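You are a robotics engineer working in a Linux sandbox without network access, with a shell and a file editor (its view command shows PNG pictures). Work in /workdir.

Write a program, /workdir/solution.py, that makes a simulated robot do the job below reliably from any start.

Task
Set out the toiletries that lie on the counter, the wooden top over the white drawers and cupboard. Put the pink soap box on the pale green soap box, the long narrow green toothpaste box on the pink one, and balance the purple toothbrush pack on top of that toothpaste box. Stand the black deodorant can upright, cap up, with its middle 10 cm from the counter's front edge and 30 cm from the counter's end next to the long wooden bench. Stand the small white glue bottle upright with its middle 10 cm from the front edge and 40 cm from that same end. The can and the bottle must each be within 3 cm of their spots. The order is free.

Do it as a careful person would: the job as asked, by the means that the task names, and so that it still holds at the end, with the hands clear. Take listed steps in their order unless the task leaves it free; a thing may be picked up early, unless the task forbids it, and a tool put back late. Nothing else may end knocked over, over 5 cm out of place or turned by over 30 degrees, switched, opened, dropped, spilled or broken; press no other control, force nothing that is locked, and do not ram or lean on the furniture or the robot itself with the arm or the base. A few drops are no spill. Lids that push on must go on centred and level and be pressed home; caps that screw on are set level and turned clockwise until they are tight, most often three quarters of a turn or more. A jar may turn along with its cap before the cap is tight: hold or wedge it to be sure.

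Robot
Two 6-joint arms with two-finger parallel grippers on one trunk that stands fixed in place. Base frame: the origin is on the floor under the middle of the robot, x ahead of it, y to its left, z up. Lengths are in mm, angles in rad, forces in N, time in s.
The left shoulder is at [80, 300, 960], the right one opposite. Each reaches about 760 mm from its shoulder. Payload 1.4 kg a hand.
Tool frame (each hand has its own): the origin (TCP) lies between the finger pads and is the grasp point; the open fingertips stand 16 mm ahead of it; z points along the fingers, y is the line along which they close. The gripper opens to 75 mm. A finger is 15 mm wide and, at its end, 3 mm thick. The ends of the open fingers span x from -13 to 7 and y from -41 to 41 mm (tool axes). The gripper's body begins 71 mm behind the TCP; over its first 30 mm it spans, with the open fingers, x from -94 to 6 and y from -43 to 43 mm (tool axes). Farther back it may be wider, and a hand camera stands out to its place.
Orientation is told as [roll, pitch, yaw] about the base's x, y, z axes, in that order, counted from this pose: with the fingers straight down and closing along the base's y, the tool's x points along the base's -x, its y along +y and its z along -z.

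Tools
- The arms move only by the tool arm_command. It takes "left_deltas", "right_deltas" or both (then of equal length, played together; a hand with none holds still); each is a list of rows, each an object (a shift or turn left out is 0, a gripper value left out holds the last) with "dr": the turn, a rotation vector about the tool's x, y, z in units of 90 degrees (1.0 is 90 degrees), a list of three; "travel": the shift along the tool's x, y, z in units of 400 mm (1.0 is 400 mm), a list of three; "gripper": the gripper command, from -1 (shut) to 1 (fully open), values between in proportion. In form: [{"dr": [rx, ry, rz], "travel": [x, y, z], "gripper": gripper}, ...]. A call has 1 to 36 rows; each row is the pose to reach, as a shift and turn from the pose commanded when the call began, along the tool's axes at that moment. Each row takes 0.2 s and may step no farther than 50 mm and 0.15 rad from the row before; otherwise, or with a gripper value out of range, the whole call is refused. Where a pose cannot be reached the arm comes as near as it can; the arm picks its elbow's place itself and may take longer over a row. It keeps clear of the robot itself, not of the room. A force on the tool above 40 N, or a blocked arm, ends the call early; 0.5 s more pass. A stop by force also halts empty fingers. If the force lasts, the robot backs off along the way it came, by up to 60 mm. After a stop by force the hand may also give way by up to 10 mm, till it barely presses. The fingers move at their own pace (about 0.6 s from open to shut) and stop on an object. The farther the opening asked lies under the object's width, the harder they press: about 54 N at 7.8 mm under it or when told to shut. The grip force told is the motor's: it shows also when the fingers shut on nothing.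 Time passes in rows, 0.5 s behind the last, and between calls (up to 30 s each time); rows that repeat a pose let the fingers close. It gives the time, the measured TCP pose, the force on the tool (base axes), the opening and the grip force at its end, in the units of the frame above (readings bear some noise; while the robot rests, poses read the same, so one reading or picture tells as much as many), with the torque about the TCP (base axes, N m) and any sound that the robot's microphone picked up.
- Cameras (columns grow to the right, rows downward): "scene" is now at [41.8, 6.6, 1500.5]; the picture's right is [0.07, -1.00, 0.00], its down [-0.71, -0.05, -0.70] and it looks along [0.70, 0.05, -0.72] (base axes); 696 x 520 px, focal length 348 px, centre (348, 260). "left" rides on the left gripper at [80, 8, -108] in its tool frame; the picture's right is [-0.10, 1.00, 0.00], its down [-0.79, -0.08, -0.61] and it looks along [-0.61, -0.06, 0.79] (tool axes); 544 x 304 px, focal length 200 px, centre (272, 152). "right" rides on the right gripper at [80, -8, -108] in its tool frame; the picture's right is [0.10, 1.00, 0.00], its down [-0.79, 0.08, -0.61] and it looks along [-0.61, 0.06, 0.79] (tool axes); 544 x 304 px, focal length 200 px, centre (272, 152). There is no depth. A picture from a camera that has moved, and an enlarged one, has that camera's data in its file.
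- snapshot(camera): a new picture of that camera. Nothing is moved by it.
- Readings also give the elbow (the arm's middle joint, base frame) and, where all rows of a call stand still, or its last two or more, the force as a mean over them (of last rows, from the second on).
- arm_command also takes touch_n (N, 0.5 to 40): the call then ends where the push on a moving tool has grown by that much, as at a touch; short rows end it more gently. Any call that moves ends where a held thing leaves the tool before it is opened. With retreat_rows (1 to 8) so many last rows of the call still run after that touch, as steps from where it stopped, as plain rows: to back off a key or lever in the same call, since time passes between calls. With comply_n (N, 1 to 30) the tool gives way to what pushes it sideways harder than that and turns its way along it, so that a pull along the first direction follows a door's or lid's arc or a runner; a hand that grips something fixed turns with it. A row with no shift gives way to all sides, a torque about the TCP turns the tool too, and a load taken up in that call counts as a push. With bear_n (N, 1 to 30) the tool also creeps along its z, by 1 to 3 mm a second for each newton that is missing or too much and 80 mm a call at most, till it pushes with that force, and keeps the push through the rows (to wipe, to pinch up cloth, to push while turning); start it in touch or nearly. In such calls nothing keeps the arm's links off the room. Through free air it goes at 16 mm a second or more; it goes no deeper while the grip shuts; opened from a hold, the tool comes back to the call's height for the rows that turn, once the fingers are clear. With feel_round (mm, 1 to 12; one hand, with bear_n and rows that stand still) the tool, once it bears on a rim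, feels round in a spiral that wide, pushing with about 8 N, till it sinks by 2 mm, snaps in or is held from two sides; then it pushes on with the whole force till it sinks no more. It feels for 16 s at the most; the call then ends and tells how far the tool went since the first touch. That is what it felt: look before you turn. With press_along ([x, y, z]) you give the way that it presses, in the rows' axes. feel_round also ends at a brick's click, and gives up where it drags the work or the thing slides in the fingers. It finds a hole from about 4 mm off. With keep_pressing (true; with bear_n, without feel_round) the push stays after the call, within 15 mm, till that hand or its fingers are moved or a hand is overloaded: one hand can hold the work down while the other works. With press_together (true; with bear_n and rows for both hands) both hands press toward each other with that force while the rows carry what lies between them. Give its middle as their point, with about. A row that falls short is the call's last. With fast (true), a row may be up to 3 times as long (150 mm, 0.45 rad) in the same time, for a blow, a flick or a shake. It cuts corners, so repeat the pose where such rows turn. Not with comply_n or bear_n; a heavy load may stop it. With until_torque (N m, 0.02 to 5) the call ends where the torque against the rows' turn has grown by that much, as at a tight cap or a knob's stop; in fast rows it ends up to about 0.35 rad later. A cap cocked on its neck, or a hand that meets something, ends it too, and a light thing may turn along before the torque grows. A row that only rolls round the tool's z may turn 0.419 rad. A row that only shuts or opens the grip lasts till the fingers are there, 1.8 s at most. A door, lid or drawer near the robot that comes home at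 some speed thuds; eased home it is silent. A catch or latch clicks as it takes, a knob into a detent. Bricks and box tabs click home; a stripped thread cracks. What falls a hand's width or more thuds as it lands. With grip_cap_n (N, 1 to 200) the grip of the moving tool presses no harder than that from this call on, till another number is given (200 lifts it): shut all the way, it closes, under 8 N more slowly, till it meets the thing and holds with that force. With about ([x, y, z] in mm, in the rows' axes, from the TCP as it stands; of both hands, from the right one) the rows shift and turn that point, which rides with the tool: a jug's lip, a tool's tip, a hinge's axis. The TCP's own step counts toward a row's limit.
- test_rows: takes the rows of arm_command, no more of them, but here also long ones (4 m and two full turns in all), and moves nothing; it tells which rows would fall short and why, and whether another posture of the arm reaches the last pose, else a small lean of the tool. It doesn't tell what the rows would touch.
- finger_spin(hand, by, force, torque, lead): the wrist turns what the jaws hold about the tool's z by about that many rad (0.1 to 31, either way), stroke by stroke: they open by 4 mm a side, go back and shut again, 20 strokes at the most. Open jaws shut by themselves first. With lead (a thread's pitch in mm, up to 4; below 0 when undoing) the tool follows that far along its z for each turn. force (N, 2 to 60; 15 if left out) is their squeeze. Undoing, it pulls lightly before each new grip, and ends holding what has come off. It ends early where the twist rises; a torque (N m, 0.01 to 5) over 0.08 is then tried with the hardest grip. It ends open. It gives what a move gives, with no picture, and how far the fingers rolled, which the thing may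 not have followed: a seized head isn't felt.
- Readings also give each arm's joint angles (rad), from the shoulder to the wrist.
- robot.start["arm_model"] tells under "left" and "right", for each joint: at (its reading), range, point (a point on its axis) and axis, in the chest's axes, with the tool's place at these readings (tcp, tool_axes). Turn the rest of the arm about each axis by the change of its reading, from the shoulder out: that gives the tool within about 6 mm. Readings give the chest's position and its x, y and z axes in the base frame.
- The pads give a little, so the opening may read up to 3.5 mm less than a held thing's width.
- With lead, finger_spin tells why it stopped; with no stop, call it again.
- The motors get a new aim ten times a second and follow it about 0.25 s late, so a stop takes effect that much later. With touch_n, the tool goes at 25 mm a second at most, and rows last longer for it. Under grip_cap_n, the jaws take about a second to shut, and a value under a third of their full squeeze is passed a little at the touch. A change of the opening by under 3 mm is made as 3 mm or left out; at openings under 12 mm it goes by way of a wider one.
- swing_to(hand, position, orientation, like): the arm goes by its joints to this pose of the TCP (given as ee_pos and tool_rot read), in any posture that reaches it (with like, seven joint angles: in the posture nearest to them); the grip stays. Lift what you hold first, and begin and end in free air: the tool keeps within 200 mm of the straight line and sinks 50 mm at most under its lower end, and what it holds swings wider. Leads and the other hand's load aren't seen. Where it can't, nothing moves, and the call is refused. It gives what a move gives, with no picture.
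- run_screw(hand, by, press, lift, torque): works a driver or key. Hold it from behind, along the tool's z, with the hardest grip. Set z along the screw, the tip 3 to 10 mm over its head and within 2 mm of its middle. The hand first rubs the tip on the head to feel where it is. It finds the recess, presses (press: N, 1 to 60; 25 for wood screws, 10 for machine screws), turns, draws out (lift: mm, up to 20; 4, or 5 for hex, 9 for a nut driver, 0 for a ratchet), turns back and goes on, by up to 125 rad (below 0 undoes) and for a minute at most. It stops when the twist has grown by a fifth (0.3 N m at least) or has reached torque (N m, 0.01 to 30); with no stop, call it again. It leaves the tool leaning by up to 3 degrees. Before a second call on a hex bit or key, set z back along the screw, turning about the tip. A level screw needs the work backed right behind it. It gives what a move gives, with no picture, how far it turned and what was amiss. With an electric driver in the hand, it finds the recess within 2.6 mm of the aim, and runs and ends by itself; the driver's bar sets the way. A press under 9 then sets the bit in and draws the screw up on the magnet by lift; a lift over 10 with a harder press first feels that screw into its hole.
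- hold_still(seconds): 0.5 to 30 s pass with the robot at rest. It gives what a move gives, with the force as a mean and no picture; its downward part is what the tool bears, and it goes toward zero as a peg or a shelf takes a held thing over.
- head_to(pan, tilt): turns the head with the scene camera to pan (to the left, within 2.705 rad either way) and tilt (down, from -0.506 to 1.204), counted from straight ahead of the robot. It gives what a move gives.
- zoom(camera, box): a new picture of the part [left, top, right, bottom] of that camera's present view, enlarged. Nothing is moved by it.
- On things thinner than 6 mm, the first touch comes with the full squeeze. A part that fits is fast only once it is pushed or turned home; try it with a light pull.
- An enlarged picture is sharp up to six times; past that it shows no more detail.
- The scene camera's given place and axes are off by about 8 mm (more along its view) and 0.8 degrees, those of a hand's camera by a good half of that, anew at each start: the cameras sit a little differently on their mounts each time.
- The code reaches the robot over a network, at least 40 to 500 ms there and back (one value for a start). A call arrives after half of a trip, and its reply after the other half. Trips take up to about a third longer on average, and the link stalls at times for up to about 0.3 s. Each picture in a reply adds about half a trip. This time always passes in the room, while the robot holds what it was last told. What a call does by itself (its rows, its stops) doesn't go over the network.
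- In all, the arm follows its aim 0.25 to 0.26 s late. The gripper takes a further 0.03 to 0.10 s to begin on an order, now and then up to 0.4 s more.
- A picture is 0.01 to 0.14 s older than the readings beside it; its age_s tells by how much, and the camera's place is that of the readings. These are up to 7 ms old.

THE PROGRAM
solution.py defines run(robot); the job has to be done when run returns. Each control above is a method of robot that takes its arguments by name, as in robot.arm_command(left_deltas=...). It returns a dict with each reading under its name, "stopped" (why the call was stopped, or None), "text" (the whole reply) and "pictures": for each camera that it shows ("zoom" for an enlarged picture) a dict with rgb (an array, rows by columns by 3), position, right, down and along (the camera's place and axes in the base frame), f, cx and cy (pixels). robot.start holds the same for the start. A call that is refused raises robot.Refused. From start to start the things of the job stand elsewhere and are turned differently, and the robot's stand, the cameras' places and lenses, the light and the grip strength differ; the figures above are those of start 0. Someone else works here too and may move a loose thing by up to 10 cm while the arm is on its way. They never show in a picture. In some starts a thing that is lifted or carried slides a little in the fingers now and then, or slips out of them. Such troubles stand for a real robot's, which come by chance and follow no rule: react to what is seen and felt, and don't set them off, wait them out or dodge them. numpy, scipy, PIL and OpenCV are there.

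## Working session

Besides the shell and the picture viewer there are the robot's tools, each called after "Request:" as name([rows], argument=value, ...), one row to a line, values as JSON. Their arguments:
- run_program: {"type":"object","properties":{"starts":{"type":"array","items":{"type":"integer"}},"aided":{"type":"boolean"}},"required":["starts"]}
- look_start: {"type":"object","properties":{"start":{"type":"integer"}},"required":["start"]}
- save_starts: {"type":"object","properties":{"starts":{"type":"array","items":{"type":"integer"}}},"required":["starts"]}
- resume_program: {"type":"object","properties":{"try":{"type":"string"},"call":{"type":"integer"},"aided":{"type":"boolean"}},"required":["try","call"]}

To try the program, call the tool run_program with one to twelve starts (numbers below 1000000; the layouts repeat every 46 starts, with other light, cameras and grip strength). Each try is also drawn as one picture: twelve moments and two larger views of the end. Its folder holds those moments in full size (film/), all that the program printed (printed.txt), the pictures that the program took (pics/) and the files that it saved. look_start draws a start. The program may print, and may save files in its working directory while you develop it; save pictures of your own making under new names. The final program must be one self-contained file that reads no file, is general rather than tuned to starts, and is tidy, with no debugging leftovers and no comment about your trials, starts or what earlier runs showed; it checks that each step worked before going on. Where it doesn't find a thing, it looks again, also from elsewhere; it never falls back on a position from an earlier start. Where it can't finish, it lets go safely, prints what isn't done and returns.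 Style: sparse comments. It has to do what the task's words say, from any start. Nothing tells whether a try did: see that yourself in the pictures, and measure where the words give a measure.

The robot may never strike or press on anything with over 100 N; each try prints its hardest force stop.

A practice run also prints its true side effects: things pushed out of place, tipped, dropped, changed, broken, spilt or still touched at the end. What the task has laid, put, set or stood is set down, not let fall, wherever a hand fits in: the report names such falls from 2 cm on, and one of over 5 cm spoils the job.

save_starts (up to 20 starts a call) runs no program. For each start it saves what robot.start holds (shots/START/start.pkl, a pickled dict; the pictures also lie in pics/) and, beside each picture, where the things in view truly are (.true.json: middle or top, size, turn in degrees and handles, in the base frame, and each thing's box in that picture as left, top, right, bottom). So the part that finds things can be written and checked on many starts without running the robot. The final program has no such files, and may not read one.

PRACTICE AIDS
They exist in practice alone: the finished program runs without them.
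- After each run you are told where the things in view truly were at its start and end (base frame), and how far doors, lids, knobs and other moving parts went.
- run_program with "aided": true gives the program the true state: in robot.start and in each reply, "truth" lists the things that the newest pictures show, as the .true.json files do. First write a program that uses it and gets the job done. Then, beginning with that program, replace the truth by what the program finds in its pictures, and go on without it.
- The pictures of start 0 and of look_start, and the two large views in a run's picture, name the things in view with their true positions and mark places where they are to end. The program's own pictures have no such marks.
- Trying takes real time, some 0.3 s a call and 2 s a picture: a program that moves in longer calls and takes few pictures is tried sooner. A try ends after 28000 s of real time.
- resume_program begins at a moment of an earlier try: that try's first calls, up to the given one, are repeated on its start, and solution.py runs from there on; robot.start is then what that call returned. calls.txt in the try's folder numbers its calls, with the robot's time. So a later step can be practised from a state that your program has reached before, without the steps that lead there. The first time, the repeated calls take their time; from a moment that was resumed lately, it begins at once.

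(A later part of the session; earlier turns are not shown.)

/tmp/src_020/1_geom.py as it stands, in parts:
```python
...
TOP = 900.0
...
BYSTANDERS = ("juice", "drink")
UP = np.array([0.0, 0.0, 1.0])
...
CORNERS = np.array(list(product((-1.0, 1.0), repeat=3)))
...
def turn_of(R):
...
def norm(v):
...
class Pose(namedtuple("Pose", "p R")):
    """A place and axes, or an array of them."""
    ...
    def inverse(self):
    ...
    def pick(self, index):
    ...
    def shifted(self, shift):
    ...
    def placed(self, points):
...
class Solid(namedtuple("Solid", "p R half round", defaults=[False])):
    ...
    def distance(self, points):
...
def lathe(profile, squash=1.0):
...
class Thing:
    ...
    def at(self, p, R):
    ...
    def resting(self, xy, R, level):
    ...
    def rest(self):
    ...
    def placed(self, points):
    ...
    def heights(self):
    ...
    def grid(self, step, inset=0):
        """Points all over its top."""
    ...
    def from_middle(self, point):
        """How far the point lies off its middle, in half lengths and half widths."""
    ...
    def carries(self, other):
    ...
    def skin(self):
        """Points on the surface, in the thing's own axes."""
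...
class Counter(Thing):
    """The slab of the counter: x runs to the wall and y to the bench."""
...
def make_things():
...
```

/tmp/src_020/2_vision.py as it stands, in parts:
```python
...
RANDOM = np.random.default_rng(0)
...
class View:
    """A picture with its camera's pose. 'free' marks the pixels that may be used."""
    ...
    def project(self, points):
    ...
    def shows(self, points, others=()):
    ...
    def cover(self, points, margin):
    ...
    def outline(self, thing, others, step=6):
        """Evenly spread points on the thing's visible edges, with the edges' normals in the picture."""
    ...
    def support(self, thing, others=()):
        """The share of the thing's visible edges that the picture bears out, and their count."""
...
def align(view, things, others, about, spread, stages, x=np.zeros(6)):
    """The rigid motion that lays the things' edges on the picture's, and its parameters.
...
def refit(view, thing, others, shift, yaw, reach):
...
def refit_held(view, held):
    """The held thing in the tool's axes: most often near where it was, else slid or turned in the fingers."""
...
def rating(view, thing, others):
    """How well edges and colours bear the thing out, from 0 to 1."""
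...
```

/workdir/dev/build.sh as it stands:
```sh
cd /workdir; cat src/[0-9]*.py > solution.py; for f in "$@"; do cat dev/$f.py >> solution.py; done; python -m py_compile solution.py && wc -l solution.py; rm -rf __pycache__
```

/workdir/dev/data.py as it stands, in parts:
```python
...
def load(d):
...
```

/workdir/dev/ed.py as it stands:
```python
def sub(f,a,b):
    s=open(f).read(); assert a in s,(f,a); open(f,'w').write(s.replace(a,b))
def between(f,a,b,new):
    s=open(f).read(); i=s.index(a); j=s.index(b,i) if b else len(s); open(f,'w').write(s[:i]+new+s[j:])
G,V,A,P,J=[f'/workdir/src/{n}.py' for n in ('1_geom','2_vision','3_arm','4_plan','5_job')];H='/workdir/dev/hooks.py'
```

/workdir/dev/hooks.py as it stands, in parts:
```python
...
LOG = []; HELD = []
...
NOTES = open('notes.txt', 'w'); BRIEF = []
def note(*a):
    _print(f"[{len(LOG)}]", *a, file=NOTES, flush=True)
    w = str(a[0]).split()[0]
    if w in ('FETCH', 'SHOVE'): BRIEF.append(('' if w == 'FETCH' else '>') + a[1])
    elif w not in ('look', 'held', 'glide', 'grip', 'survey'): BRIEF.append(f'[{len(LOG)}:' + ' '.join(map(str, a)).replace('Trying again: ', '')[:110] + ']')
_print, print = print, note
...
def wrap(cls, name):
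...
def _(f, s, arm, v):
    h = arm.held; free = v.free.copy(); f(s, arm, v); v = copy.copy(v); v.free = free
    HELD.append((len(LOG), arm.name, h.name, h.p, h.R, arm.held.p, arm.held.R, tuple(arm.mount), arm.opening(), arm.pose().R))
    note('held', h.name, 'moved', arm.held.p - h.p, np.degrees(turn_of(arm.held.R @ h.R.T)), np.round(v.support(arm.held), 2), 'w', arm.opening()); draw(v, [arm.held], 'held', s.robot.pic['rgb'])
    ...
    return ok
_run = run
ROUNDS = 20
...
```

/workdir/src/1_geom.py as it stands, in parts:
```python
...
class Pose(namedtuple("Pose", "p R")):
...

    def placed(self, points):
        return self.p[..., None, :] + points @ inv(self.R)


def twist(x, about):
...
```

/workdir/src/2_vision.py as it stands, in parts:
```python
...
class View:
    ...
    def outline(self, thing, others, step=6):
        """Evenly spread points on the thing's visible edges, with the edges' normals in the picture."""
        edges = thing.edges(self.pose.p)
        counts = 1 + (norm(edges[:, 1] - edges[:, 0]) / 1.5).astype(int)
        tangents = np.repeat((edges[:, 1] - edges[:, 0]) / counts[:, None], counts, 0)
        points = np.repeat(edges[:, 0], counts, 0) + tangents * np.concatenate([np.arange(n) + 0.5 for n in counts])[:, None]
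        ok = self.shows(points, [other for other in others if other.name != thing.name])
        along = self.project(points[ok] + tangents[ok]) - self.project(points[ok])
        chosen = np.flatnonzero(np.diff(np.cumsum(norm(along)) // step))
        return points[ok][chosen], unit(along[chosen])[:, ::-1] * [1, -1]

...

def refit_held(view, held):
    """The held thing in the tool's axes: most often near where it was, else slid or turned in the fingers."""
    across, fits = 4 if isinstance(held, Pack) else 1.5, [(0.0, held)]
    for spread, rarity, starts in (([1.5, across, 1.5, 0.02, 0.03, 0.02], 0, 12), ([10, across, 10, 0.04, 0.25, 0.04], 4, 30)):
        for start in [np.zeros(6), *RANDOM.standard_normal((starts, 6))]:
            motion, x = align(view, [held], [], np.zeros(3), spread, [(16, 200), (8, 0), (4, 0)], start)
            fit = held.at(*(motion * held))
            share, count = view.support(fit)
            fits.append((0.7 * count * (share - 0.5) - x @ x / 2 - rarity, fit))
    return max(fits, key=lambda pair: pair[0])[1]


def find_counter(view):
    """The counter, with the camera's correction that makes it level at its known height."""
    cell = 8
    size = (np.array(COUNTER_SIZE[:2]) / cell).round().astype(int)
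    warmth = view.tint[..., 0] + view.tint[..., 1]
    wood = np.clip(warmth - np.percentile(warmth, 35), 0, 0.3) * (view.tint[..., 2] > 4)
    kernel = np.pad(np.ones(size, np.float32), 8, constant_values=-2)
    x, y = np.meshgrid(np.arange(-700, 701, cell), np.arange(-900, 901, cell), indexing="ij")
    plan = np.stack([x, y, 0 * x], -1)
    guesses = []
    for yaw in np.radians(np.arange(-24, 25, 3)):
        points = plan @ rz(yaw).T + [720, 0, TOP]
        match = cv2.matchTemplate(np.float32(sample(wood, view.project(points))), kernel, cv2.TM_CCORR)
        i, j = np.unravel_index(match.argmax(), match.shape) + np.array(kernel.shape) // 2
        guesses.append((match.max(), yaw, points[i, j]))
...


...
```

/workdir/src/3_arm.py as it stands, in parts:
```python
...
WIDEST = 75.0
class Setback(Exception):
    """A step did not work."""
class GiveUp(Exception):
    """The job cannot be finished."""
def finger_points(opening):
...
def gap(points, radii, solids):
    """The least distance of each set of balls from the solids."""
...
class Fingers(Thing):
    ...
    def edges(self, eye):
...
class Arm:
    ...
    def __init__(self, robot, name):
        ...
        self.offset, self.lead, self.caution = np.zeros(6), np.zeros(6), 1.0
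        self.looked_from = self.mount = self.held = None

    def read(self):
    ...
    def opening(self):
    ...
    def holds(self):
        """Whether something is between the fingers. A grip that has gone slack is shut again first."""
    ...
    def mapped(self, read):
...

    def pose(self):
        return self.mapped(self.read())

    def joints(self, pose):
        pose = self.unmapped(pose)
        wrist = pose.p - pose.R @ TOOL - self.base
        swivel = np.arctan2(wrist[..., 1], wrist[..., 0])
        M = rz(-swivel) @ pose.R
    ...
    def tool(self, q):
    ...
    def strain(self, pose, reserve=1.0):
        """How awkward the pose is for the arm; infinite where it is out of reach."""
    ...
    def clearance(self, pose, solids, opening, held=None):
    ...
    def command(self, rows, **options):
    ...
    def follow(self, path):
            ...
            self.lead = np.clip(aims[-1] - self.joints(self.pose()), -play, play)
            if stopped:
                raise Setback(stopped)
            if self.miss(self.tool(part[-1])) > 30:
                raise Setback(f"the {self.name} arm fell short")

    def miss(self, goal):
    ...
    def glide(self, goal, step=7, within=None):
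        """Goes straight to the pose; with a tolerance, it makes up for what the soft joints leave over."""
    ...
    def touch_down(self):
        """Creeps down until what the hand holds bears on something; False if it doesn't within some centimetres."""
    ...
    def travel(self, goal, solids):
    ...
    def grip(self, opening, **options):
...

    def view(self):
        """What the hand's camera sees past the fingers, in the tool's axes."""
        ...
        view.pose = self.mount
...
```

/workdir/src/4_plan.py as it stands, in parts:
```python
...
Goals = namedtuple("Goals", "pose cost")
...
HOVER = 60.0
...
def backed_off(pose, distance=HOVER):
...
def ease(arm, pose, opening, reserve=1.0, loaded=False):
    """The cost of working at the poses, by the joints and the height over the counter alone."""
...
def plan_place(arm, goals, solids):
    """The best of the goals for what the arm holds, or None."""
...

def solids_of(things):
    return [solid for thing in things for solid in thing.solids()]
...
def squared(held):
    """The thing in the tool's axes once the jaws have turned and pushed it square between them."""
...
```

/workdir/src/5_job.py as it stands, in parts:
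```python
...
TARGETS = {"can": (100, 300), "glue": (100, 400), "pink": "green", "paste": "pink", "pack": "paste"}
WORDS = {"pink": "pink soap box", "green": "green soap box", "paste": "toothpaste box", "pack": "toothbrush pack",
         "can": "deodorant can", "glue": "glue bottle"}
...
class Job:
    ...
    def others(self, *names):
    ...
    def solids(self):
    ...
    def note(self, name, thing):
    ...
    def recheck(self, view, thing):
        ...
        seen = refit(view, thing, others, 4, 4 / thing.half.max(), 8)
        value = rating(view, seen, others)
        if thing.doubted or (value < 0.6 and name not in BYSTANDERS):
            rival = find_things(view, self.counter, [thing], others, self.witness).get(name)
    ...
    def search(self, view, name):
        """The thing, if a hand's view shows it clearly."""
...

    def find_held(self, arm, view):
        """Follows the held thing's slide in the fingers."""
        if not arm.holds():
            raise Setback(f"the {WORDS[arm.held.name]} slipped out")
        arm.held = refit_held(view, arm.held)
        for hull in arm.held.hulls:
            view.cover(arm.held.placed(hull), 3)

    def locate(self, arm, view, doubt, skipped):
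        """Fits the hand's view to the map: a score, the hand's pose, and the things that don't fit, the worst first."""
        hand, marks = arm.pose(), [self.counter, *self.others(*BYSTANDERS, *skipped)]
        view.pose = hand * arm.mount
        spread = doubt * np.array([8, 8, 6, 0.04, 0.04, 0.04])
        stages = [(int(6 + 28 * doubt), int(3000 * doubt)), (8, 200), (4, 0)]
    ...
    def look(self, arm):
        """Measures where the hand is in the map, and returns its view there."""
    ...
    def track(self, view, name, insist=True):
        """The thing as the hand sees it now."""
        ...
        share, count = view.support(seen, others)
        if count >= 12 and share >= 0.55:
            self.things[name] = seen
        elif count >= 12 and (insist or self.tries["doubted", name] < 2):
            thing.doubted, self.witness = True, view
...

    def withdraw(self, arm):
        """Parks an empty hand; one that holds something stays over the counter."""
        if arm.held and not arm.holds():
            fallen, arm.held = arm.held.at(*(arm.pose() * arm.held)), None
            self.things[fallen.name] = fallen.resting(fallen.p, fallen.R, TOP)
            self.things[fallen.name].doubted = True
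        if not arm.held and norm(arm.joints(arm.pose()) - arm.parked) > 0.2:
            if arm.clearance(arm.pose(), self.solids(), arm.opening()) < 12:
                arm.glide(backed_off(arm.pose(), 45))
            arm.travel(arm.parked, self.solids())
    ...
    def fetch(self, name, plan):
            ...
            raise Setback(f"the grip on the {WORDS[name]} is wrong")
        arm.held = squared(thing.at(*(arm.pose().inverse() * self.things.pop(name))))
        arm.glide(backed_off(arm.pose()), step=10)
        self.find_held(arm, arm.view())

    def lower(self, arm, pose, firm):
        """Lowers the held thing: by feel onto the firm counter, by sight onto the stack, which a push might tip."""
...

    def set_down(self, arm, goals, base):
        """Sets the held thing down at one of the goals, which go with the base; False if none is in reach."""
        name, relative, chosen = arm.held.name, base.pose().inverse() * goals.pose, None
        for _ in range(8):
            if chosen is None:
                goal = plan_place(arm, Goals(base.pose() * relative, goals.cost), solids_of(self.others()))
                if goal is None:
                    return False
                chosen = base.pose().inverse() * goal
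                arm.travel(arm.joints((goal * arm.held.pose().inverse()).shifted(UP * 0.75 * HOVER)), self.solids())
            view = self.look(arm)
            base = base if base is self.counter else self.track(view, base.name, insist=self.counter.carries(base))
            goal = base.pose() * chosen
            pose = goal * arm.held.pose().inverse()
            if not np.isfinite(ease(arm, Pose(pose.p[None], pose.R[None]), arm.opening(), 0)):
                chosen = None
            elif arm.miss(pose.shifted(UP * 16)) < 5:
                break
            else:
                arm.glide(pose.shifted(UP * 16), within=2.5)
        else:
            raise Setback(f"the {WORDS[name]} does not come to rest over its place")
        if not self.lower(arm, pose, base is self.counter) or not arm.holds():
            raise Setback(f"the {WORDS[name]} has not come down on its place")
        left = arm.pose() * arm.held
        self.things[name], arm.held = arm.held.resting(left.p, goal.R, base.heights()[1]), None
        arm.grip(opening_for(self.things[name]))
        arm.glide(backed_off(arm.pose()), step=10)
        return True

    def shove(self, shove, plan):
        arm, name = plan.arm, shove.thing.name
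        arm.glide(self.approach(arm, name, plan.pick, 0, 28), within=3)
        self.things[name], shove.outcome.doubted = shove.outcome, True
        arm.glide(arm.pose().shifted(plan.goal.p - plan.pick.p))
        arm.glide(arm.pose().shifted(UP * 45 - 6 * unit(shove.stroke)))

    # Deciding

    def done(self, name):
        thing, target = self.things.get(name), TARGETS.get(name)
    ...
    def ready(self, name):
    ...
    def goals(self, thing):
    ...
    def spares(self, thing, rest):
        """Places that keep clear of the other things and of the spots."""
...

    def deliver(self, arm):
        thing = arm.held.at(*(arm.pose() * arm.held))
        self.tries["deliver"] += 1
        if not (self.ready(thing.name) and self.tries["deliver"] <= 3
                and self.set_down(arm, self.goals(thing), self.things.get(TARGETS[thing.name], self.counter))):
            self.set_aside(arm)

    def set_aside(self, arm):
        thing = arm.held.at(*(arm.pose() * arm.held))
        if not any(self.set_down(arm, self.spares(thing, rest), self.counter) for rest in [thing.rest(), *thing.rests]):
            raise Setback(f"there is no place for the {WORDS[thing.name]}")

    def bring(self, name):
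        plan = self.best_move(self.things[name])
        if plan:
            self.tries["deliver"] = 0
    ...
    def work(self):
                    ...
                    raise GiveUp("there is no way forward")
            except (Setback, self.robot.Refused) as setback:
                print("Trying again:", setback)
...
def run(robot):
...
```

View /tmp/m.jpg

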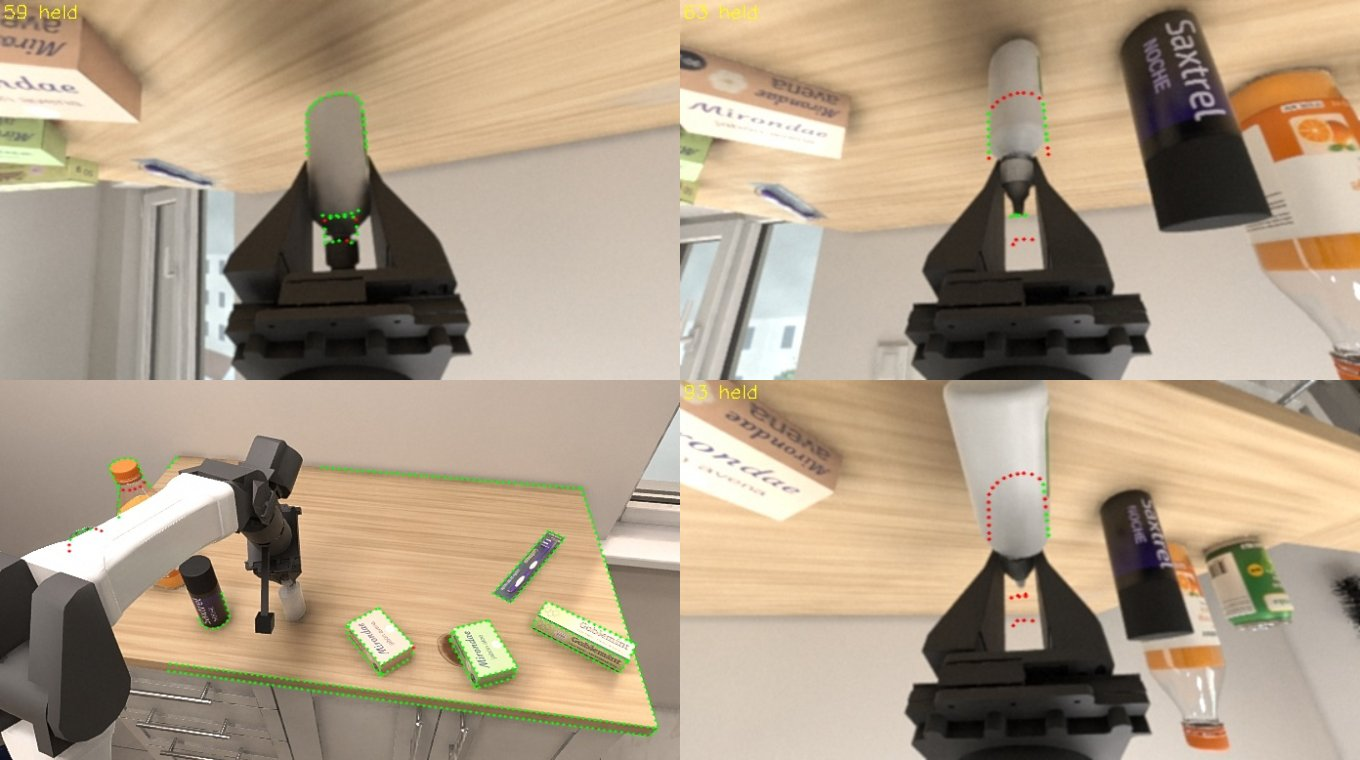

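```bash
cd /workdir && cat > dev/z1.py <<'E'
import glob,pickle,numpy as np
for d in sorted(glob.glob('runs/019*')+glob.glob('runs/02*')):
    try: L=pickle.load(open(d+'/log.pkl','rb'))
    except Exception: continue
    o=[]
    for i,(n,k,r) in enumerate(L):
        if n=='arm_command':
            for h in ('left','right'):
                F=np.array(r[h+'_wrist_force'])
                if F[2]>7 or np.hypot(*F[:2])>16: o.append(f'{i+1}{h[0]}{F.round().astype(int)}w{r[h+"_gripper_width"]:.0f}')
    if o: print(d[5:],' '.join(o[:12]))
E
python dev/z1.py; head -70 runs/022_start129/calls.txt | tail -14 | cut -c1-150; grep -h " held " runs/019*/notes.txt runs/02*/notes.txt | python -c "
import sys,re,collections
C=collections.defaultdict(list)
for l in sys.stdin:
    m=re.search(r'held (\w+) moved.*\[ *([\d.]+) +([\d.]+)\] w',l)
    if m: C[m.group(1)].append((float(m.group(2)),float(m.group(3))))
for k,v in C.items(): print(k,sorted(collections.Counter(a for a,b in v).items()),min(b for a,b in v))
"
```

```text
019_start107 141r[-15  -7  -1]w1 157r[-15  -8  -1]w1
019_start115 81r[-15  -5  -2]w0
020_start119 40l[-2  0 11]w48 51l[0 1 8]w48
020_start123 92r[-17  -1   0]w0
020_start142 209r[-17  -2  -2]w0
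022_start129 65l[ 5 -1  8]w19 68l[ 4  0 11]w19 69l[ 3  0 12]w19 70l[ 2  0 16]w19 72l[ 2  0 16]w19 73l[ 3 -1 20]w19 74l[ 4 -2 22]w19 76l[ 3 -1 22]w19 77l[ 2 -1 25]w19 78l[ 5 -2 27]w19 86l[2 1 9]w19 88l[3 2 9]w19
022_start131 102l[16 -3  2]w0 184l[15 -5  2]w27 186l[15 -6  2]w20
57 92.6 s arm_command
58 94.8 s arm_command
59 95.0 s snapshot
60 98.9 s arm_command
61 99.1 s zoom
62 101.2 s arm_command
63 101.4 s snapshot
64 103.9 s arm_command
65 105.4 s arm_command
66 107.0 s arm_command
67 107.1 s snapshot
68 109.3 s arm_command
69 111.0 s arm_command
70 112.4 s arm_command
can [(1.0, 120)] 36.0
pink [(1.0, 102)] 49.0
paste [(1.0, 105)] 38.0
pack [(1.0, 93)] 18.0
glue [(0.0, 12), (1.0, 40)] 16.0
```

```bash
cd /workdir && export OMP_NUM_THREADS=1 OPENBLAS_NUM_THREADS=1; grep -h " held " runs/019*/notes.txt runs/02*/notes.txt | python -c "
import sys,re,collections
C=collections.defaultdict(list)
for l in sys.stdin:
    m=re.search(r'held (\w+) moved.*\[ *([\d.]+) +([\d.]+) *\] w',l)
    if m: C[m.group(1)].append((float(m.group(2)),float(m.group(3))))
for k,v in C.items(): print(k,sorted(collections.Counter(a for a,b in v).items()),min(b for a,b in v))
"; cat dev/x4.py dev/y1.py; cat runs/022_start129/pics/079_left.json | head -c 600; ls runs/022_start129/pics | grep left.png | tr '\n' ' '
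```

```text
can [(0.9, 5), (1.0, 120)] 36.0
glue [(0.0, 12), (0.1, 11), (0.2, 9), (0.3, 1), (0.5, 6), (0.7, 1), (0.8, 9), (0.9, 59), (1.0, 40)] 16.0
pink [(0.9, 9), (1.0, 102)] 49.0
paste [(0.9, 1), (1.0, 105)] 38.0
pack [(0.8, 2), (0.9, 12), (1.0, 93)] 18.0
def run(robot):
    robot = Spy(robot); job = Job(robot); job.prepare(); arm = job.arms[1]; out = []
    def state(n): t = job.things.get(n); return f'{t.p} {np.degrees(t.footing()[0]):.0f}' if t else 'missing'
    job.survey()
    for name in ('paste', 'pack'):
        try:
            t = job.things[name]; plan = plan_drag(arm, t, job.counter, job.others(name))
            if not plan or norm((t.p - arm.base)[:2]) < 450: out.append(f'{name} no drag'); continue
            a = state(name); job.drag(name, plan); robot.snapshot(camera='right'); job.withdraw(arm); del job.things[name]; job.survey(); out.append(f'{name} {a} by {plan.shift} -> {state(name)}')
        except Setback as e: out.append(str(e)); job.withdraw(arm); job.survey()
    pickle.dump(LOG, open('log.pkl', 'wb')); print('\n' * 40); print(*out, sep='\n')
exec(open('/workdir/dev/s1.py').read().split("def one")[0])
s=Sim(4,0);t=s.things['pack']
sol=solids_of(s.others('pack','paste'))
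for sh in shoves(t,s.counter,sol):
    if norm(sh.stroke)>90: continue
    p=plan_shove(s.arms,sh,sol)
    print((sh.contact-t.p)@t.R,sh.stroke@t.R,round(norm(sh.contact-s.arms[1].base)),p and (round(p.cost,1),p.pick.p,np.degrees(np.arccos(-p.pick.R[2,2])).round()),sh.outcome.p)
{"position": [352.4, 261.2, 1041.1], "right": [0.1942, 0.9781, 0.0754], "down": [0.3148, -0.1349, 0.9395], "along": [0.9291, -0.1586, -0.3341], "f": 200.4, "cx": 272.0, "cy": 152.0, "age_s": 0.128}000_left.png 005_left.png 030_left.png 033_left.png 036_left.png 039_left.png 043_left.png 046_left.png 064_left.png 067_left.png 070_left.png 074_left.png 079_left.png 084_left.png 088_left.png 093_left.png 098_left.png 103_left.png 107_left.png 114_left.png 117_left.png 125_left.png 128_left.png 137_left.png 139_left.png 147_left.png 150_left.png 158_left.png 161_left.png 169_left.png 172_left.png 180_left.png 184_left.png 192_left.png 195_left.png 203_left.png 206_left.png 214_left.png 217_left.png 225_left.png 228_left.png 236_left.png 239_left.png 247_left.png 250_left.png 258_left.png 261_left.png 268_left.png 273_left.png 280_left.png 282_left.png 
```

```bash
cd /workdir && export OMP_NUM_THREADS=1 OPENBLAS_NUM_THREADS=1; python - <<'E'
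exec(open('/workdir/dev/ed.py').read())
between(V,'def refit_held','def find_counter','''def refit_held(view, held):
    """The held thing in the tool's axes: most often near where it was, else slid or turned in the fingers."""
    across, merit, best = 4 if isinstance(held, Pack) else 1.5, 0.0, held
    for slide, swing, rarity, starts in ((1.5, 0.03, 0, 12), (10, 0.25, 4, 30), (28, 0.7, 6, 120)):
        if slide > 10 and view.support(best)[0] > 0.8:
            break
        spread = [slide, across, slide, min(swing / 1.5, 0.04), swing, min(swing / 1.5, 0.04)]
        for start in [np.zeros(6), *RANDOM.standard_normal((starts, 6))]:
            motion, x = align(view, [held], [], np.zeros(3), spread, [(16, 200), (8, 0), (4, 0)], start)
            fit = held.at(*(motion * held))
            share, count = view.support(fit)
            value = 0.7 * count * (share - 0.5) - x @ x / 2 - rarity
            if value > merit and min(solid.distance(np.zeros(3)) for solid in fit.solids()) < 16:
                merit, best = value, fit
    return best


''')
sub(V,'''        counts = 1 + (norm(edges[:, 1] - edges[:, 0]) / 1.5).astype(int)
        tangents = np.repeat((edges[:, 1] - edges[:, 0]) / counts[:, None], counts, 0)
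        points = np.repeat(edges[:, 0], counts, 0) + tangents * np.concatenate([np.arange(n) + 0.5 for n in counts])[:, None]
''','''        counts = 1 + (norm(edges[:, 1] - edges[:, 0]) / 1.5).astype(int)
        tangents = np.repeat((edges[:, 1] - edges[:, 0]) / counts[:, None], counts, 0)
        places = np.arange(counts.sum()) - np.repeat(np.cumsum(counts) - counts, counts) + 0.5
        points = np.repeat(edges[:, 0], counts, 0) + tangents * places[:, None]
''')
E
cat > dev/z2.py <<'E'
exec(open('/workdir/dev/load.py').read())
import json
d=sys.argv[1];HELD=pickle.load(open(f'runs/{d}/held.pkl','rb'));L=pickle.load(open(f'runs/{d}/log.pkl','rb'));M=make_things();ims=[]
for call in map(int,sys.argv[2:]):
    n,h,name,p0,R0,p1,R1,mount,w,_=[e for e in HELD if e[0]==call][0]
    k=sum(1 for m,kw,r in L[:call] if m=='snapshot' and kw['camera']==h)
    f=sorted(glob.glob(f'runs/{d}/pics/*_{h}.png'))[k];pic=json.load(open(f[:-3]+'json'));pic['rgb']=cv2.imread(f)[...,::-1].copy()
    v=View(pic);v.pose=Pose(*mount);fg=finger_points(w)
    for part in (fg,fg*[1,-1,1],CORNERS*[50,44,13]+[-43,0,-69]): v.cover(part,3)
    t0=time.time();t=refit_held(v,M[name].at(p0,R0))
    print(call,name,t.p-p0,np.degrees(turn_of(t.R@R0.T)),v.support(t),'%.1fs'%(time.time()-t0),[round(s.distance(np.zeros(3)),1) for s in t.solids()])
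    im=pic['rgb'].copy()
    for u in v.project(v.outline(t,[])[0]): cv2.circle(im,tuple(u.round().astype(int).tolist()),1,(255,0,0),-1)
    ims.append(im)
grid(ims,3,'/tmp/m.jpg')
E
python dev/z2.py 022_start129 59 63 67 79 87 93; python - <<'E'
exec(open('/workdir/dev/load.py').read())
# largest distance of the TCP from a held thing in normal grips
M=make_things();D={}
for f in glob.glob('runs/02*/held.pkl')+glob.glob('runs/019*/held.pkl'):
    for e in pickle.load(open(f,'rb')):
        D.setdefault(e[2],[]).append(min(s.distance(np.zeros(3)) for s in M[e[2]].at(e[5],e[6]).solids()))
print({k:np.percentile(v,[50,90,100]) for k,v in D.items()})
v=View(dict(rgb=np.zeros((100,100,3),np.uint8),right=[1,0,0],down=[0,1,0],along=[0,0,1],position=[0,0,0],f=100,cx=50,cy=50))
print(v.support(M['pack'].at([0,0,0],np.eye(3))),v.support(M['pink'].at([0,0,0],np.eye(3))),v.support(M['can'].at([0,0,0.1],np.eye(3))),v.support(M['glue'].at([0,0,3.1],np.eye(3))))
E
```

```text
59 glue [ 2.6 -0.5 11.8] [  0.9 -12.6   0.4] (np.float64(0.9302133234276173), 41) 0.4s [np.float64(-11.2), np.float64(20.1), np.float64(33.4)]
63 glue [19.7  0.2 36.7] [-2.  10.5  0.5] (np.float64(0.9055094401686081), 49) 1.5s [np.float64(22.9), np.float64(14.9), np.float64(17.6)]
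67 glue [23.2 -0.6 29.6] [-2.4 12.7 -0.5] (np.float64(0.9194252045395283), 52) 1.6s [np.float64(20.3), np.float64(8.7), np.float64(11.9)]
79 glue [21.6 -0.4 30.9] [-2.4 11.9 -0.5] (np.float64(0.8949513408044077), 51) 1.5s [np.float64(20.2), np.float64(10.3), np.float64(13.6)]
87 glue [35.3  0.4 16.2] [-2.2 28.7 -0.6] (np.float64(0.7852216659187923), 61) 1.4s [np.float64(17.9), np.float64(1.0), np.float64(4.5)]
93 glue [32.4 -0.9 -4.5] [ 0.2 64.2 -0.2] (np.float64(0.8914702930955818), 54) 1.5s [np.float64(5.1), np.float64(-0.1), np.float64(13.3)]
{'can': array([-21.9, -19.9, -18.1]), 'glue': array([-17.3, -10. , -10. ]), 'pink': array([-9.3, -6. ,  3.3]), 'paste': array([-11.3,  -9. ,  -0.3]), 'pack': array([5.7, 7.4, 8. ])}
(0.0, 0) (0.0, 0) (0.0, 0) (0.0, 0)
```

View /tmp/m.jpg

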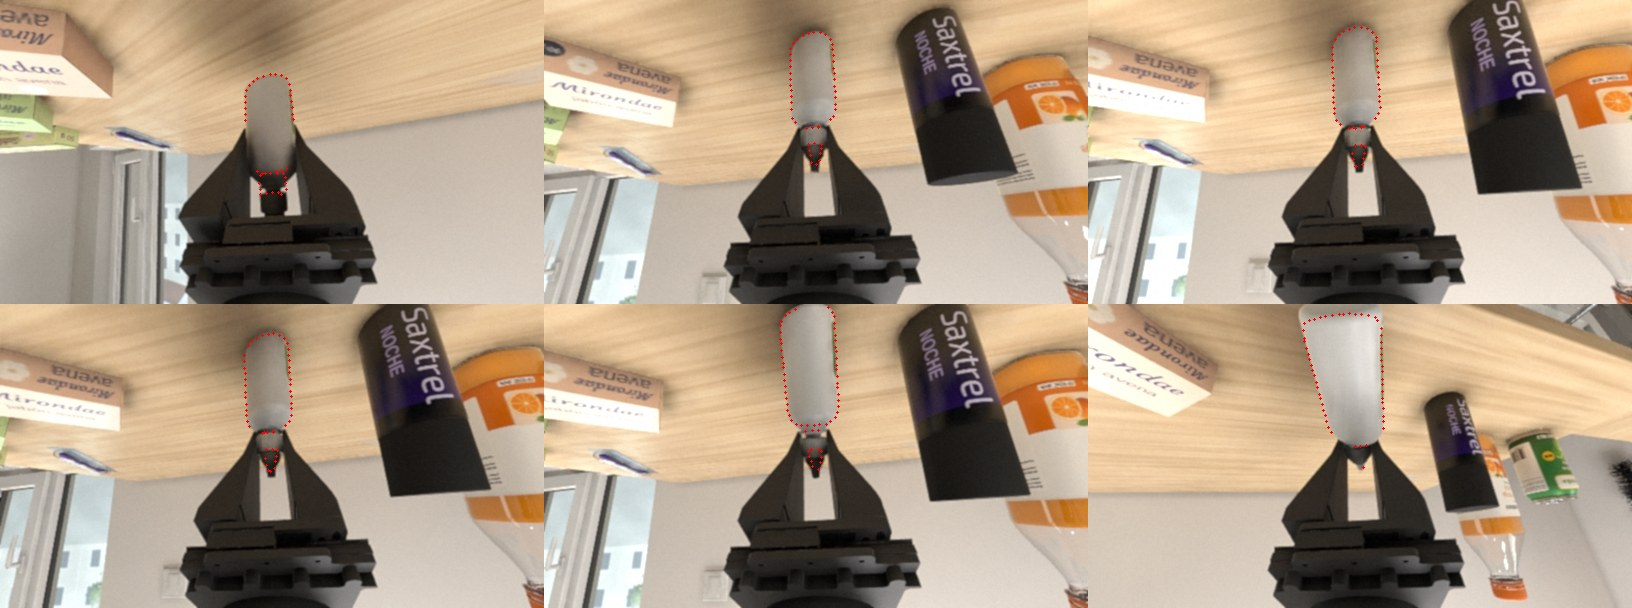

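```bash
cd /workdir && export OMP_NUM_THREADS=1 OPENBLAS_NUM_THREADS=1; cp -r src /tmp/src_022; python - <<'E'
exec(open('/workdir/dev/ed.py').read())
sub(V,'solid.distance(np.zeros(3)) for solid in fit.solids()) < 16','solid.distance(UP * 6) for solid in fit.solids()) < 16')
sub(A,'''        self.looked_from = self.mount = self.held = None
''','''        self.looked_from = self.mount = self.held = self.width = None
''')
sub(A,'''    def pose(self):
        return self.mapped(self.read())
''','''    def pose(self):
        return self.mapped(self.read())

    def load(self):
        """The held thing in the map."""
        return self.held.at(*(self.pose() * self.held))
''')
sub(A,'''            if stopped:
                raise Setback(stopped)
            if self.miss(self.tool(part[-1])) > 30:''','''            if self.reading[self.name + "_wrist_force"][2] > 10:
                self.command([{}] * 5, comply_n=1.5)
                stopped = stopped or f"the {self.name} hand came down on something"
            if stopped:
                raise Setback(stopped)
            if self.miss(self.tool(part[-1])) > 30:''')
sub(P,'''def solids_of(things):''','''def vantage(arm, view, pose, base, solids):
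    """A pose above this one from which the hand's view, in the tool's axes, shows the base past the held thing."""
    aside = np.concatenate([np.zeros((1, 3)), lathe([(0, 35), (0, 70)])[::3]])
    poses = Pose(pose.p + aside + UP * 0.75 * HOVER, np.tile(pose.R, (len(aside), 1, 1)))
    shown = view.shows(poses.inverse().placed(base.grid(8).reshape(-1, 3))).mean(-1)
    free = np.isfinite(arm.strain(poses, 0.5)) & (arm.clearance(poses, solids, arm.opening(), arm.held) > 22)
    return poses.pick(np.argmax(np.where(free, shown - norm(aside) / 350, -1)))


def solids_of(things):''')
sub(J,'''        value = rating(view, seen, others)
        if thing.doubted or''','''        if rating(view, seen, others) < 0.6 and name not in BYSTANDERS:
            wider = refit(view, thing, others, 12, 8 / thing.half.max(), 24)
            seen = wider if rating(view, wider, others) > rating(view, seen, others) + 0.1 else seen
        value = rating(view, seen, others)
        if thing.doubted or''')
between(J,'    def find_held','    def locate','''    def find_held(self, arm, view):
        """Follows the held thing's slide in the fingers, and masks it in the view."""
        name = arm.held.name
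        if not arm.holds():
            raise Setback(f"the {WORDS[name]} slipped out")
        arm.held = refit_held(view, arm.held)
        if (view.support(arm.held)[0] < 0.6 or abs(arm.opening() - arm.width) > 4) and self.tries["put down", name] < 2:
            self.put_down(arm)
            raise Setback(f"the {WORDS[name]} was badly held")
        for hull in arm.held.hulls:
            view.cover(arm.held.placed(hull), 3)

''')
sub(J,'''        if count >= 12 and share >= 0.55:
            self.things[name] = seen
        elif count >= 12 and (insist''','''        if count >= 12 and share >= 0.7:
            self.things[name] = seen
        elif count >= 12 and share < 0.55 and (insist''')
between(J,'    def withdraw','        if not arm.held and norm','''    def withdraw(self, arm):
        """Parks an empty hand; one that holds something stays over the counter."""
        if arm.held and not arm.holds():
            self.lose(arm)
        if arm.held:
            self.find_held(arm, arm.view())
            if arm.clearance(arm.pose(), self.solids(), arm.opening(), arm.held) < 10:
                arm.glide(arm.pose().shifted(UP * 35))
''')
sub(J,'''        if not arm.held and norm(arm.joints''','''        elif norm(arm.joints''')
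sub(J,'''    def withdraw(self, arm):''','''    def lose(self, arm):
        """Notes that the held thing is now somewhere under the hand."""
        thing, arm.held = arm.load(), None
        self.things[thing.name] = thing.resting(thing.p, thing.R, TOP)
        self.things[thing.name].doubted = True

    def withdraw(self, arm):''')
sub(J,'''        arm.held = squared(thing.at(*(arm.pose().inverse() * self.things.pop(name))))
        arm.glide(backed_off(arm.pose()), step=10)
        self.find_held(arm, arm.view())
''','''        arm.held, arm.width = squared(thing.at(*(arm.pose().inverse() * self.things.pop(name)))), arm.opening()
        arm.glide(backed_off(arm.pose()), step=10)
''')
between(J,'    def set_down','    def shove','''    def set_down(self, arm, goals, base):
        """Sets the held thing down at one of the goals, which go with the base; False if none is in reach."""
        name, relative, chosen, firm = arm.held.name, base.pose().inverse() * goals.pose, None, base is self.counter
        for _ in range(8):
            if chosen is None:
                view = arm.view()
                self.find_held(arm, view)
                goal = plan_place(arm, Goals(base.pose() * relative, goals.cost), solids_of(self.others()))
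                if goal is None:
                    return False
                chosen, pose = base.pose().inverse() * goal, goal * arm.held.pose().inverse()
                above = pose.shifted(UP * 0.75 * HOVER) if firm else vantage(arm, view, pose, base, self.solids())
                arm.travel(arm.joints(above), self.solids())
            view = self.look(arm)
            base = base if firm else self.track(view, base.name, insist=self.counter.carries(base))
            goal = base.pose() * chosen
            pose = goal * arm.held.pose().inverse()
            if not np.isfinite(ease(arm, Pose(pose.p[None], pose.R[None]), arm.opening(), 0)):
                chosen = None
            elif arm.miss(pose.shifted(UP * 16)) < 5:
                break
            else:
                arm.glide(pose.shifted(UP * 16), within=2.5)
        else:
            raise Setback(f"the {WORDS[name]} does not come to rest over its place")
        if not self.lower(arm, pose, firm) or not arm.holds():
            raise Setback(f"the {WORDS[name]} has not come down on its place")
        self.things[name], arm.held = arm.held.resting(arm.load().p, goal.R, base.heights()[1]), None
        arm.release()
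        return True

    def put_down(self, arm):
        """Lowers the held thing by feel alone and lets it go: right where it is, if it is level and has room there."""
        thing, solids = arm.load(), solids_of(self.others())
        self.tries["put down", thing.name] += 1
        below = thing.resting(thing.p, thing.R, TOP)
        level = abs(thing.rest()[2] @ thing.R[2]) > 0.985
        if not (level and self.counter.from_middle(thing.p) < 0.9 and gap(below.placed(below.skin()), 0.0, solids) > 5):
            goal = plan_place(arm, self.spares(thing, thing.rest()), solids)
            if goal:
                arm.glide(arm.pose().shifted(UP * 30))
                arm.travel(arm.joints((goal * arm.held.pose().inverse()).shifted(UP * 0.75 * HOVER)), self.solids())
        if not any(arm.touch_down() for _ in range(5)):
            raise Setback(f"the {WORDS[thing.name]} does not come down")
        self.lose(arm)
        arm.release()

''')
sub(A,'''    def view(self):''','''    def release(self):
        self.grip(min(WIDEST, self.opening() + 30))
        self.glide(backed_off(self.pose()), step=10)

    def view(self):''')
between(J,'    def deliver','    def bring','''    def deliver(self, arm):
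        thing = arm.load()
        self.tries["deliver"] += 1
        if self.tries["deliver"] > 5:
            self.put_down(arm)
        elif not (self.ready(thing.name) and self.tries["deliver"] <= 3
                  and self.set_down(arm, self.goals(thing), self.things.get(TARGETS[thing.name], self.counter))):
            self.set_aside(arm)

    def set_aside(self, arm):
        thing = arm.load()
        if not any(self.set_down(arm, self.spares(thing, rest), self.counter) for rest in [thing.rest(), *thing.rests]):
            raise Setback(f"there is no place for the {WORDS[thing.name]}")

''')
between(J,'            except (Setback, self.robot.Refused) as setback','def run(robot)','''            except GiveUp:
                raise
            except Exception as setback:
                print("Trying again:", setback)
        raise GiveUp("too many steps went wrong")

    def let_go(self):
        for arm in self.arms:
            with suppress(Exception):
                if arm.held and arm.holds():
                    self.put_down(arm)
            with suppress(Exception):
                arm.grip(WIDEST)
                arm.held = None
                self.withdraw(arm)


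''')
sub(H,'''_run = run''','''@wrap(Job, 'put_down')
def _(f, s, arm):
    note('PUTDOWN', arm.held.name); f(s, arm)
_vantage = vantage
def vantage(arm, view, pose, base, solids):
    p = _vantage(arm, view, pose, base, solids); note('  glide vantage', (p.p - pose.p - UP * 45) @ pose.R); return p
_run = run''')
sub(H,'''    _print(f"[{len(LOG)}]", *a, file=NOTES, flush=True)
''','''    _print(f"[{len(LOG)}]", *a, file=NOTES, flush=True)
    if isinstance(a[-1], Exception) and not isinstance(a[-1], Setback): traceback.print_exc(file=NOTES); BRIEF.append('!!!BUG')
''')
sub(H,'''    h = arm.held; free = v.free.copy(); f(s, arm, v); v = copy.copy(v); v.free = free
''','''    h = arm.held; free = v.free.copy(); f(s, arm, v); v = copy.copy(v); v.free = free
''')
E
grep -n "self.robot.Refused\|arm.pose() \* arm.held" src/*.py; sh dev/build.sh hooks
```

```text
1777 solution.py
```

```bash
cd /workdir && python - <<'E'
exec(open('/workdir/dev/ed.py').read())
sub(G,'''    def placed(self, points):
        return self.p + points @ self.R.T

    def heights''','''    def settled(self):
        """Its axes once it has settled on the face that points down most."""
        normal = max([*self.R.T, *-self.R.T], key=lambda axis: axis[2])
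        return Rotation.align_vectors([UP], [normal])[0].as_matrix() @ self.R

    def placed(self, points):
        return self.p + points @ self.R.T

    def heights''')
sub(J,'self.things[thing.name] = thing.resting(thing.p, thing.R, TOP)','self.things[thing.name] = thing.resting(thing.p, thing.settled(), TOP)')
E
sh dev/build.sh hooks; tail -3 runs/022_start129/calls.txt
```

```text
1782 solution.py
252 374.9 s arm_command
253 378.1 s arm_command
254 379.2 s arm_command
```

Request:
run_program(starts=[129,128,134])

```text
start 129: the program ran to its end; ended at 458 s after 246 calls; force stops 0; side effects: none; picture: runs/023_start129/film.png
truly, at the start (base frame, mm): soap box middle [472.0, 46.0, 915.0], turned 43.0 degrees; soap box middle [472.0, -120.0, 915.0], turned 24.0 degrees; toothpaste box middle [530.0, -283.0, 917.0], turned -119.0 degrees; toothbrush pack middle [712.0, -225.0, 907.0], turned 148.0 degrees; deodorant can middle [470.0, 278.0, 924.0], turned 180.0 degrees; counter top [668.0, 130.0, 900.0], turned 90.0 degrees; glue bottle middle [606.0, 180.0, 944.0], turned 103.0 degrees; deodorant cap middle [470.0, 328.0, 924.0], turned 180.0 degrees; orange juice bottle middle [580.0, 460.0, 1016.0], turned -100.0 degrees; glue cap middle [606.0, 180.0, 993.0], turned 103.0 degrees; drink can middle [540.0, 560.0, 957.0], turned -100.0 degrees; top drawer unit drawer middle [627.0, 430.0, 781.0], slid to 0.0 (shut 0.0, open 475.0); right stock cupboard door middle [427.0, -219.0, 511.0], turned to 0.0 degrees (shut 0.0, open 108.0); lid middle [580.0, 460.0, 1129.0], turned -100.0 degrees; second drawer unit drawer middle [627.0, 430.0, 637.0], slid to 0.0 (shut 0.0, open 475.0)
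truly, at the end (base frame, mm): soap box middle [471.0, -122.0, 946.0], turned 24.0 degrees; soap box middle [472.0, -120.0, 915.0], turned 24.0 degrees; toothpaste box middle [473.0, -123.0, 979.0], turned -156.0 degrees; toothbrush pack middle [475.0, -121.0, 1003.0], turned -157.0 degrees; deodorant can middle [489.0, 340.0, 958.0], turned 175.0 degrees; counter top [668.0, 130.0, 900.0], turned 90.0 degrees; glue bottle middle [485.0, 234.0, 944.0], turned -157.0 degrees; deodorant cap middle [489.0, 340.0, 1008.0], turned 175.0 degrees; drink can middle [540.0, 560.0, 957.0], turned -100.0 degrees; lid middle [580.0, 460.0, 1129.0], turned -100.0 degrees; orange juice bottle middle [580.0, 460.0, 1016.0], turned -100.0 degrees; glue cap middle [485.0, 234.0, 993.0], turned -157.0 degrees
truly, parts that move: top drawer unit drawer slides from 0 (shut) to 475 (open) mm: 0 at the start, 0 to 0 on the way, 0 at the end; right stock cupboard door turns from 0 (shut) to 108 (open) degrees: 0 at the start, 0 to 0 on the way, 0 at the end; second drawer unit drawer slides from 0 (shut) to 475 (open) mm: 0 at the start, 0 to 0 on the way, 0 at the end; light switch rocker turns from -7 (shut) to 7 (open) degrees: 7 at the start, 7 to 7 on the way, 7 at the end; left stock cupboard door turns from 0 (shut) to 108 (open) degrees: 0 at the start, 0 to 0 on the way, 0 at the end
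can glue [61:STOP stopped in row 7 (left hand): the held thing left the tool; the commanded pose is now the measured one] [61:stopped in row 7 (left hand): the held thing left the tool; the commanded pose is now the measured one] [62:PUTDOWN glue] [66:the glue bottle was badly held] glue >pack >pack pink [141:the pink soap box is not where it was seen] pink paste [183:STOP stopped in row 4 (right hand): the held thing left the tool; the commanded pose is now the measured one] [183:stopped in row 4 (right hand): the held thing left the tool; the commanded pose is now the measured one] paste pack [246:All toiletries are set out.] real 484

start 128: the program ran to its end; ended at 330 s after 177 calls; force stops 0; side effects: none; picture: runs/023_start128/film.png
truly, at the start (base frame, mm): soap box middle [462.0, 76.0, 915.0], turned 43.0 degrees; soap box middle [464.0, -75.0, 915.0], turned 73.0 degrees; toothpaste box middle [497.0, -341.0, 917.0], turned 80.0 degrees; toothbrush pack middle [706.0, -252.0, 907.0], turned 119.0 degrees; deodorant can middle [470.0, 228.0, 924.0], turned 180.0 degrees; counter top [668.0, 80.0, 900.0], turned 90.0 degrees; glue bottle middle [610.0, 167.0, 944.0], turned -16.0 degrees; deodorant cap middle [470.0, 278.0, 924.0], turned 180.0 degrees; orange juice bottle middle [580.0, 410.0, 1016.0], turned -100.0 degrees; drink can middle [540.0, 510.0, 957.0], turned -100.0 degrees; top drawer unit drawer middle [627.0, 380.0, 781.0], slid to 0.0 (shut 0.0, open 475.0); glue cap middle [610.0, 167.0, 993.0], turned -16.0 degrees; lid middle [580.0, 410.0, 1129.0], turned -100.0 degrees; right stock cupboard door middle [427.0, -269.0, 511.0], turned to 0.0 degrees (shut 0.0, open 108.0); second drawer unit drawer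 middle [627.0, 380.0, 637.0], slid to 0.0 (shut 0.0, open 475.0)
truly, at the end (base frame, mm): soap box middle [465.0, -76.0, 946.0], turned 73.0 degrees; soap box middle [464.0, -75.0, 915.0], turned 73.0 degrees; toothpaste box middle [465.0, -75.0, 979.0], turned 73.0 degrees; toothbrush pack middle [469.0, -69.0, 1003.0], turned -107.0 degrees; deodorant can middle [491.0, 293.0, 958.0], turned 162.0 degrees; counter top [668.0, 80.0, 900.0], turned 90.0 degrees; glue bottle middle [494.0, 186.0, 944.0], turned 3.0 degrees; drink can middle [540.0, 510.0, 957.0], turned -100.0 degrees; deodorant cap middle [491.0, 293.0, 1008.0], turned 162.0 degrees; lid middle [580.0, 410.0, 1129.0], turned -100.0 degrees
truly, parts that move: top drawer unit drawer slides from 0 (shut) to 475 (open) mm: 0 at the start, 0 to 0 on the way, 0 at the end; right stock cupboard door turns from 0 (shut) to 108 (open) degrees: 0 at the start, 0 to 0 on the way, 0 at the end; second drawer unit drawer slides from 0 (shut) to 475 (open) mm: 0 at the start, 0 to 0 on the way, 0 at the end; light switch rocker turns from -7 (shut) to 7 (open) degrees: 7 at the start, 7 to 7 on the way, 7 at the end; left stock cupboard door turns from 0 (shut) to 108 (open) degrees: 0 at the start, 0 to 0 on the way, 0 at the end
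can glue >pack pink paste pack [177:All toiletries are set out.] real 346

start 134: the program ran to its end; ended at 380 s after 222 calls; force stops 0; side effects: none; picture: runs/023_start134/film.png
truly, at the start (base frame, mm): soap box middle [473.0, 28.0, 915.0], turned 67.0 degrees; soap box middle [483.0, -246.0, 915.0], turned -106.0 degrees; toothpaste box middle [651.0, -244.0, 917.0], turned -89.0 degrees; toothbrush pack middle [590.0, -200.0, 907.0], turned -90.0 degrees; deodorant can middle [470.0, 278.0, 924.0], turned 180.0 degrees; counter top [668.0, 130.0, 900.0], turned 90.0 degrees; glue bottle middle [602.0, 262.0, 944.0], turned -77.0 degrees; deodorant cap middle [470.0, 328.0, 924.0], turned 180.0 degrees; glue cap middle [602.0, 262.0, 993.0], turned -77.0 degrees; orange juice bottle middle [580.0, 460.0, 1016.0], turned -100.0 degrees; drink can middle [540.0, 560.0, 957.0], turned -100.0 degrees; top drawer unit drawer middle [627.0, 430.0, 781.0], slid to 0.0 (shut 0.0, open 475.0); lid middle [580.0, 460.0, 1129.0], turned -100.0 degrees; right stock cupboard door middle [427.0, -219.0, 511.0], turned to 0.0 degrees (shut 0.0, open 108.0); second drawer unit drawer middle [627.0, 430.0, 637.0], slid to 0.0 (shut 0.0, open 475.0)
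truly, at the end (base frame, mm): soap box middle [485.0, -246.0, 946.0], turned 74.0 degrees; soap box middle [483.0, -246.0, 915.0], turned -106.0 degrees; toothpaste box middle [485.0, -248.0, 979.0], turned -106.0 degrees; toothbrush pack middle [493.0, -249.0, 1003.0], turned -113.0 degrees; deodorant can middle [495.0, 339.0, 958.0], turned 173.0 degrees; counter top [668.0, 130.0, 900.0], turned 90.0 degrees; glue bottle middle [491.0, 234.0, 944.0], turned -82.0 degrees; deodorant cap middle [495.0, 339.0, 1008.0], turned 173.0 degrees; drink can middle [540.0, 560.0, 957.0], turned -100.0 degrees; lid middle [580.0, 460.0, 1129.0], turned -100.0 degrees; orange juice bottle middle [580.0, 460.0, 1016.0], turned -100.0 degrees; glue cap middle [491.0, 234.0, 993.0], turned -82.0 degrees
truly, parts that move: top drawer unit drawer slides from 0 (shut) to 475 (open) mm: 0 at the start, 0 to 0 on the way, 0 at the end; right stock cupboard door turns from 0 (shut) to 108 (open) degrees: 0 at the start, 0 to 0 on the way, 0 at the end; second drawer unit drawer slides from 0 (shut) to 475 (open) mm: 0 at the start, 0 to 0 on the way, 0 at the end; light switch rocker turns from -7 (shut) to 7 (open) degrees: 7 at the start, 7 to 7 on the way, 7 at the end; left stock cupboard door turns from 0 (shut) to 108 (open) degrees: 0 at the start, 0 to 0 on the way, 0 at the end
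can glue >paste >paste pink >pack paste pack [222:All toiletries are set out.] real 398
```

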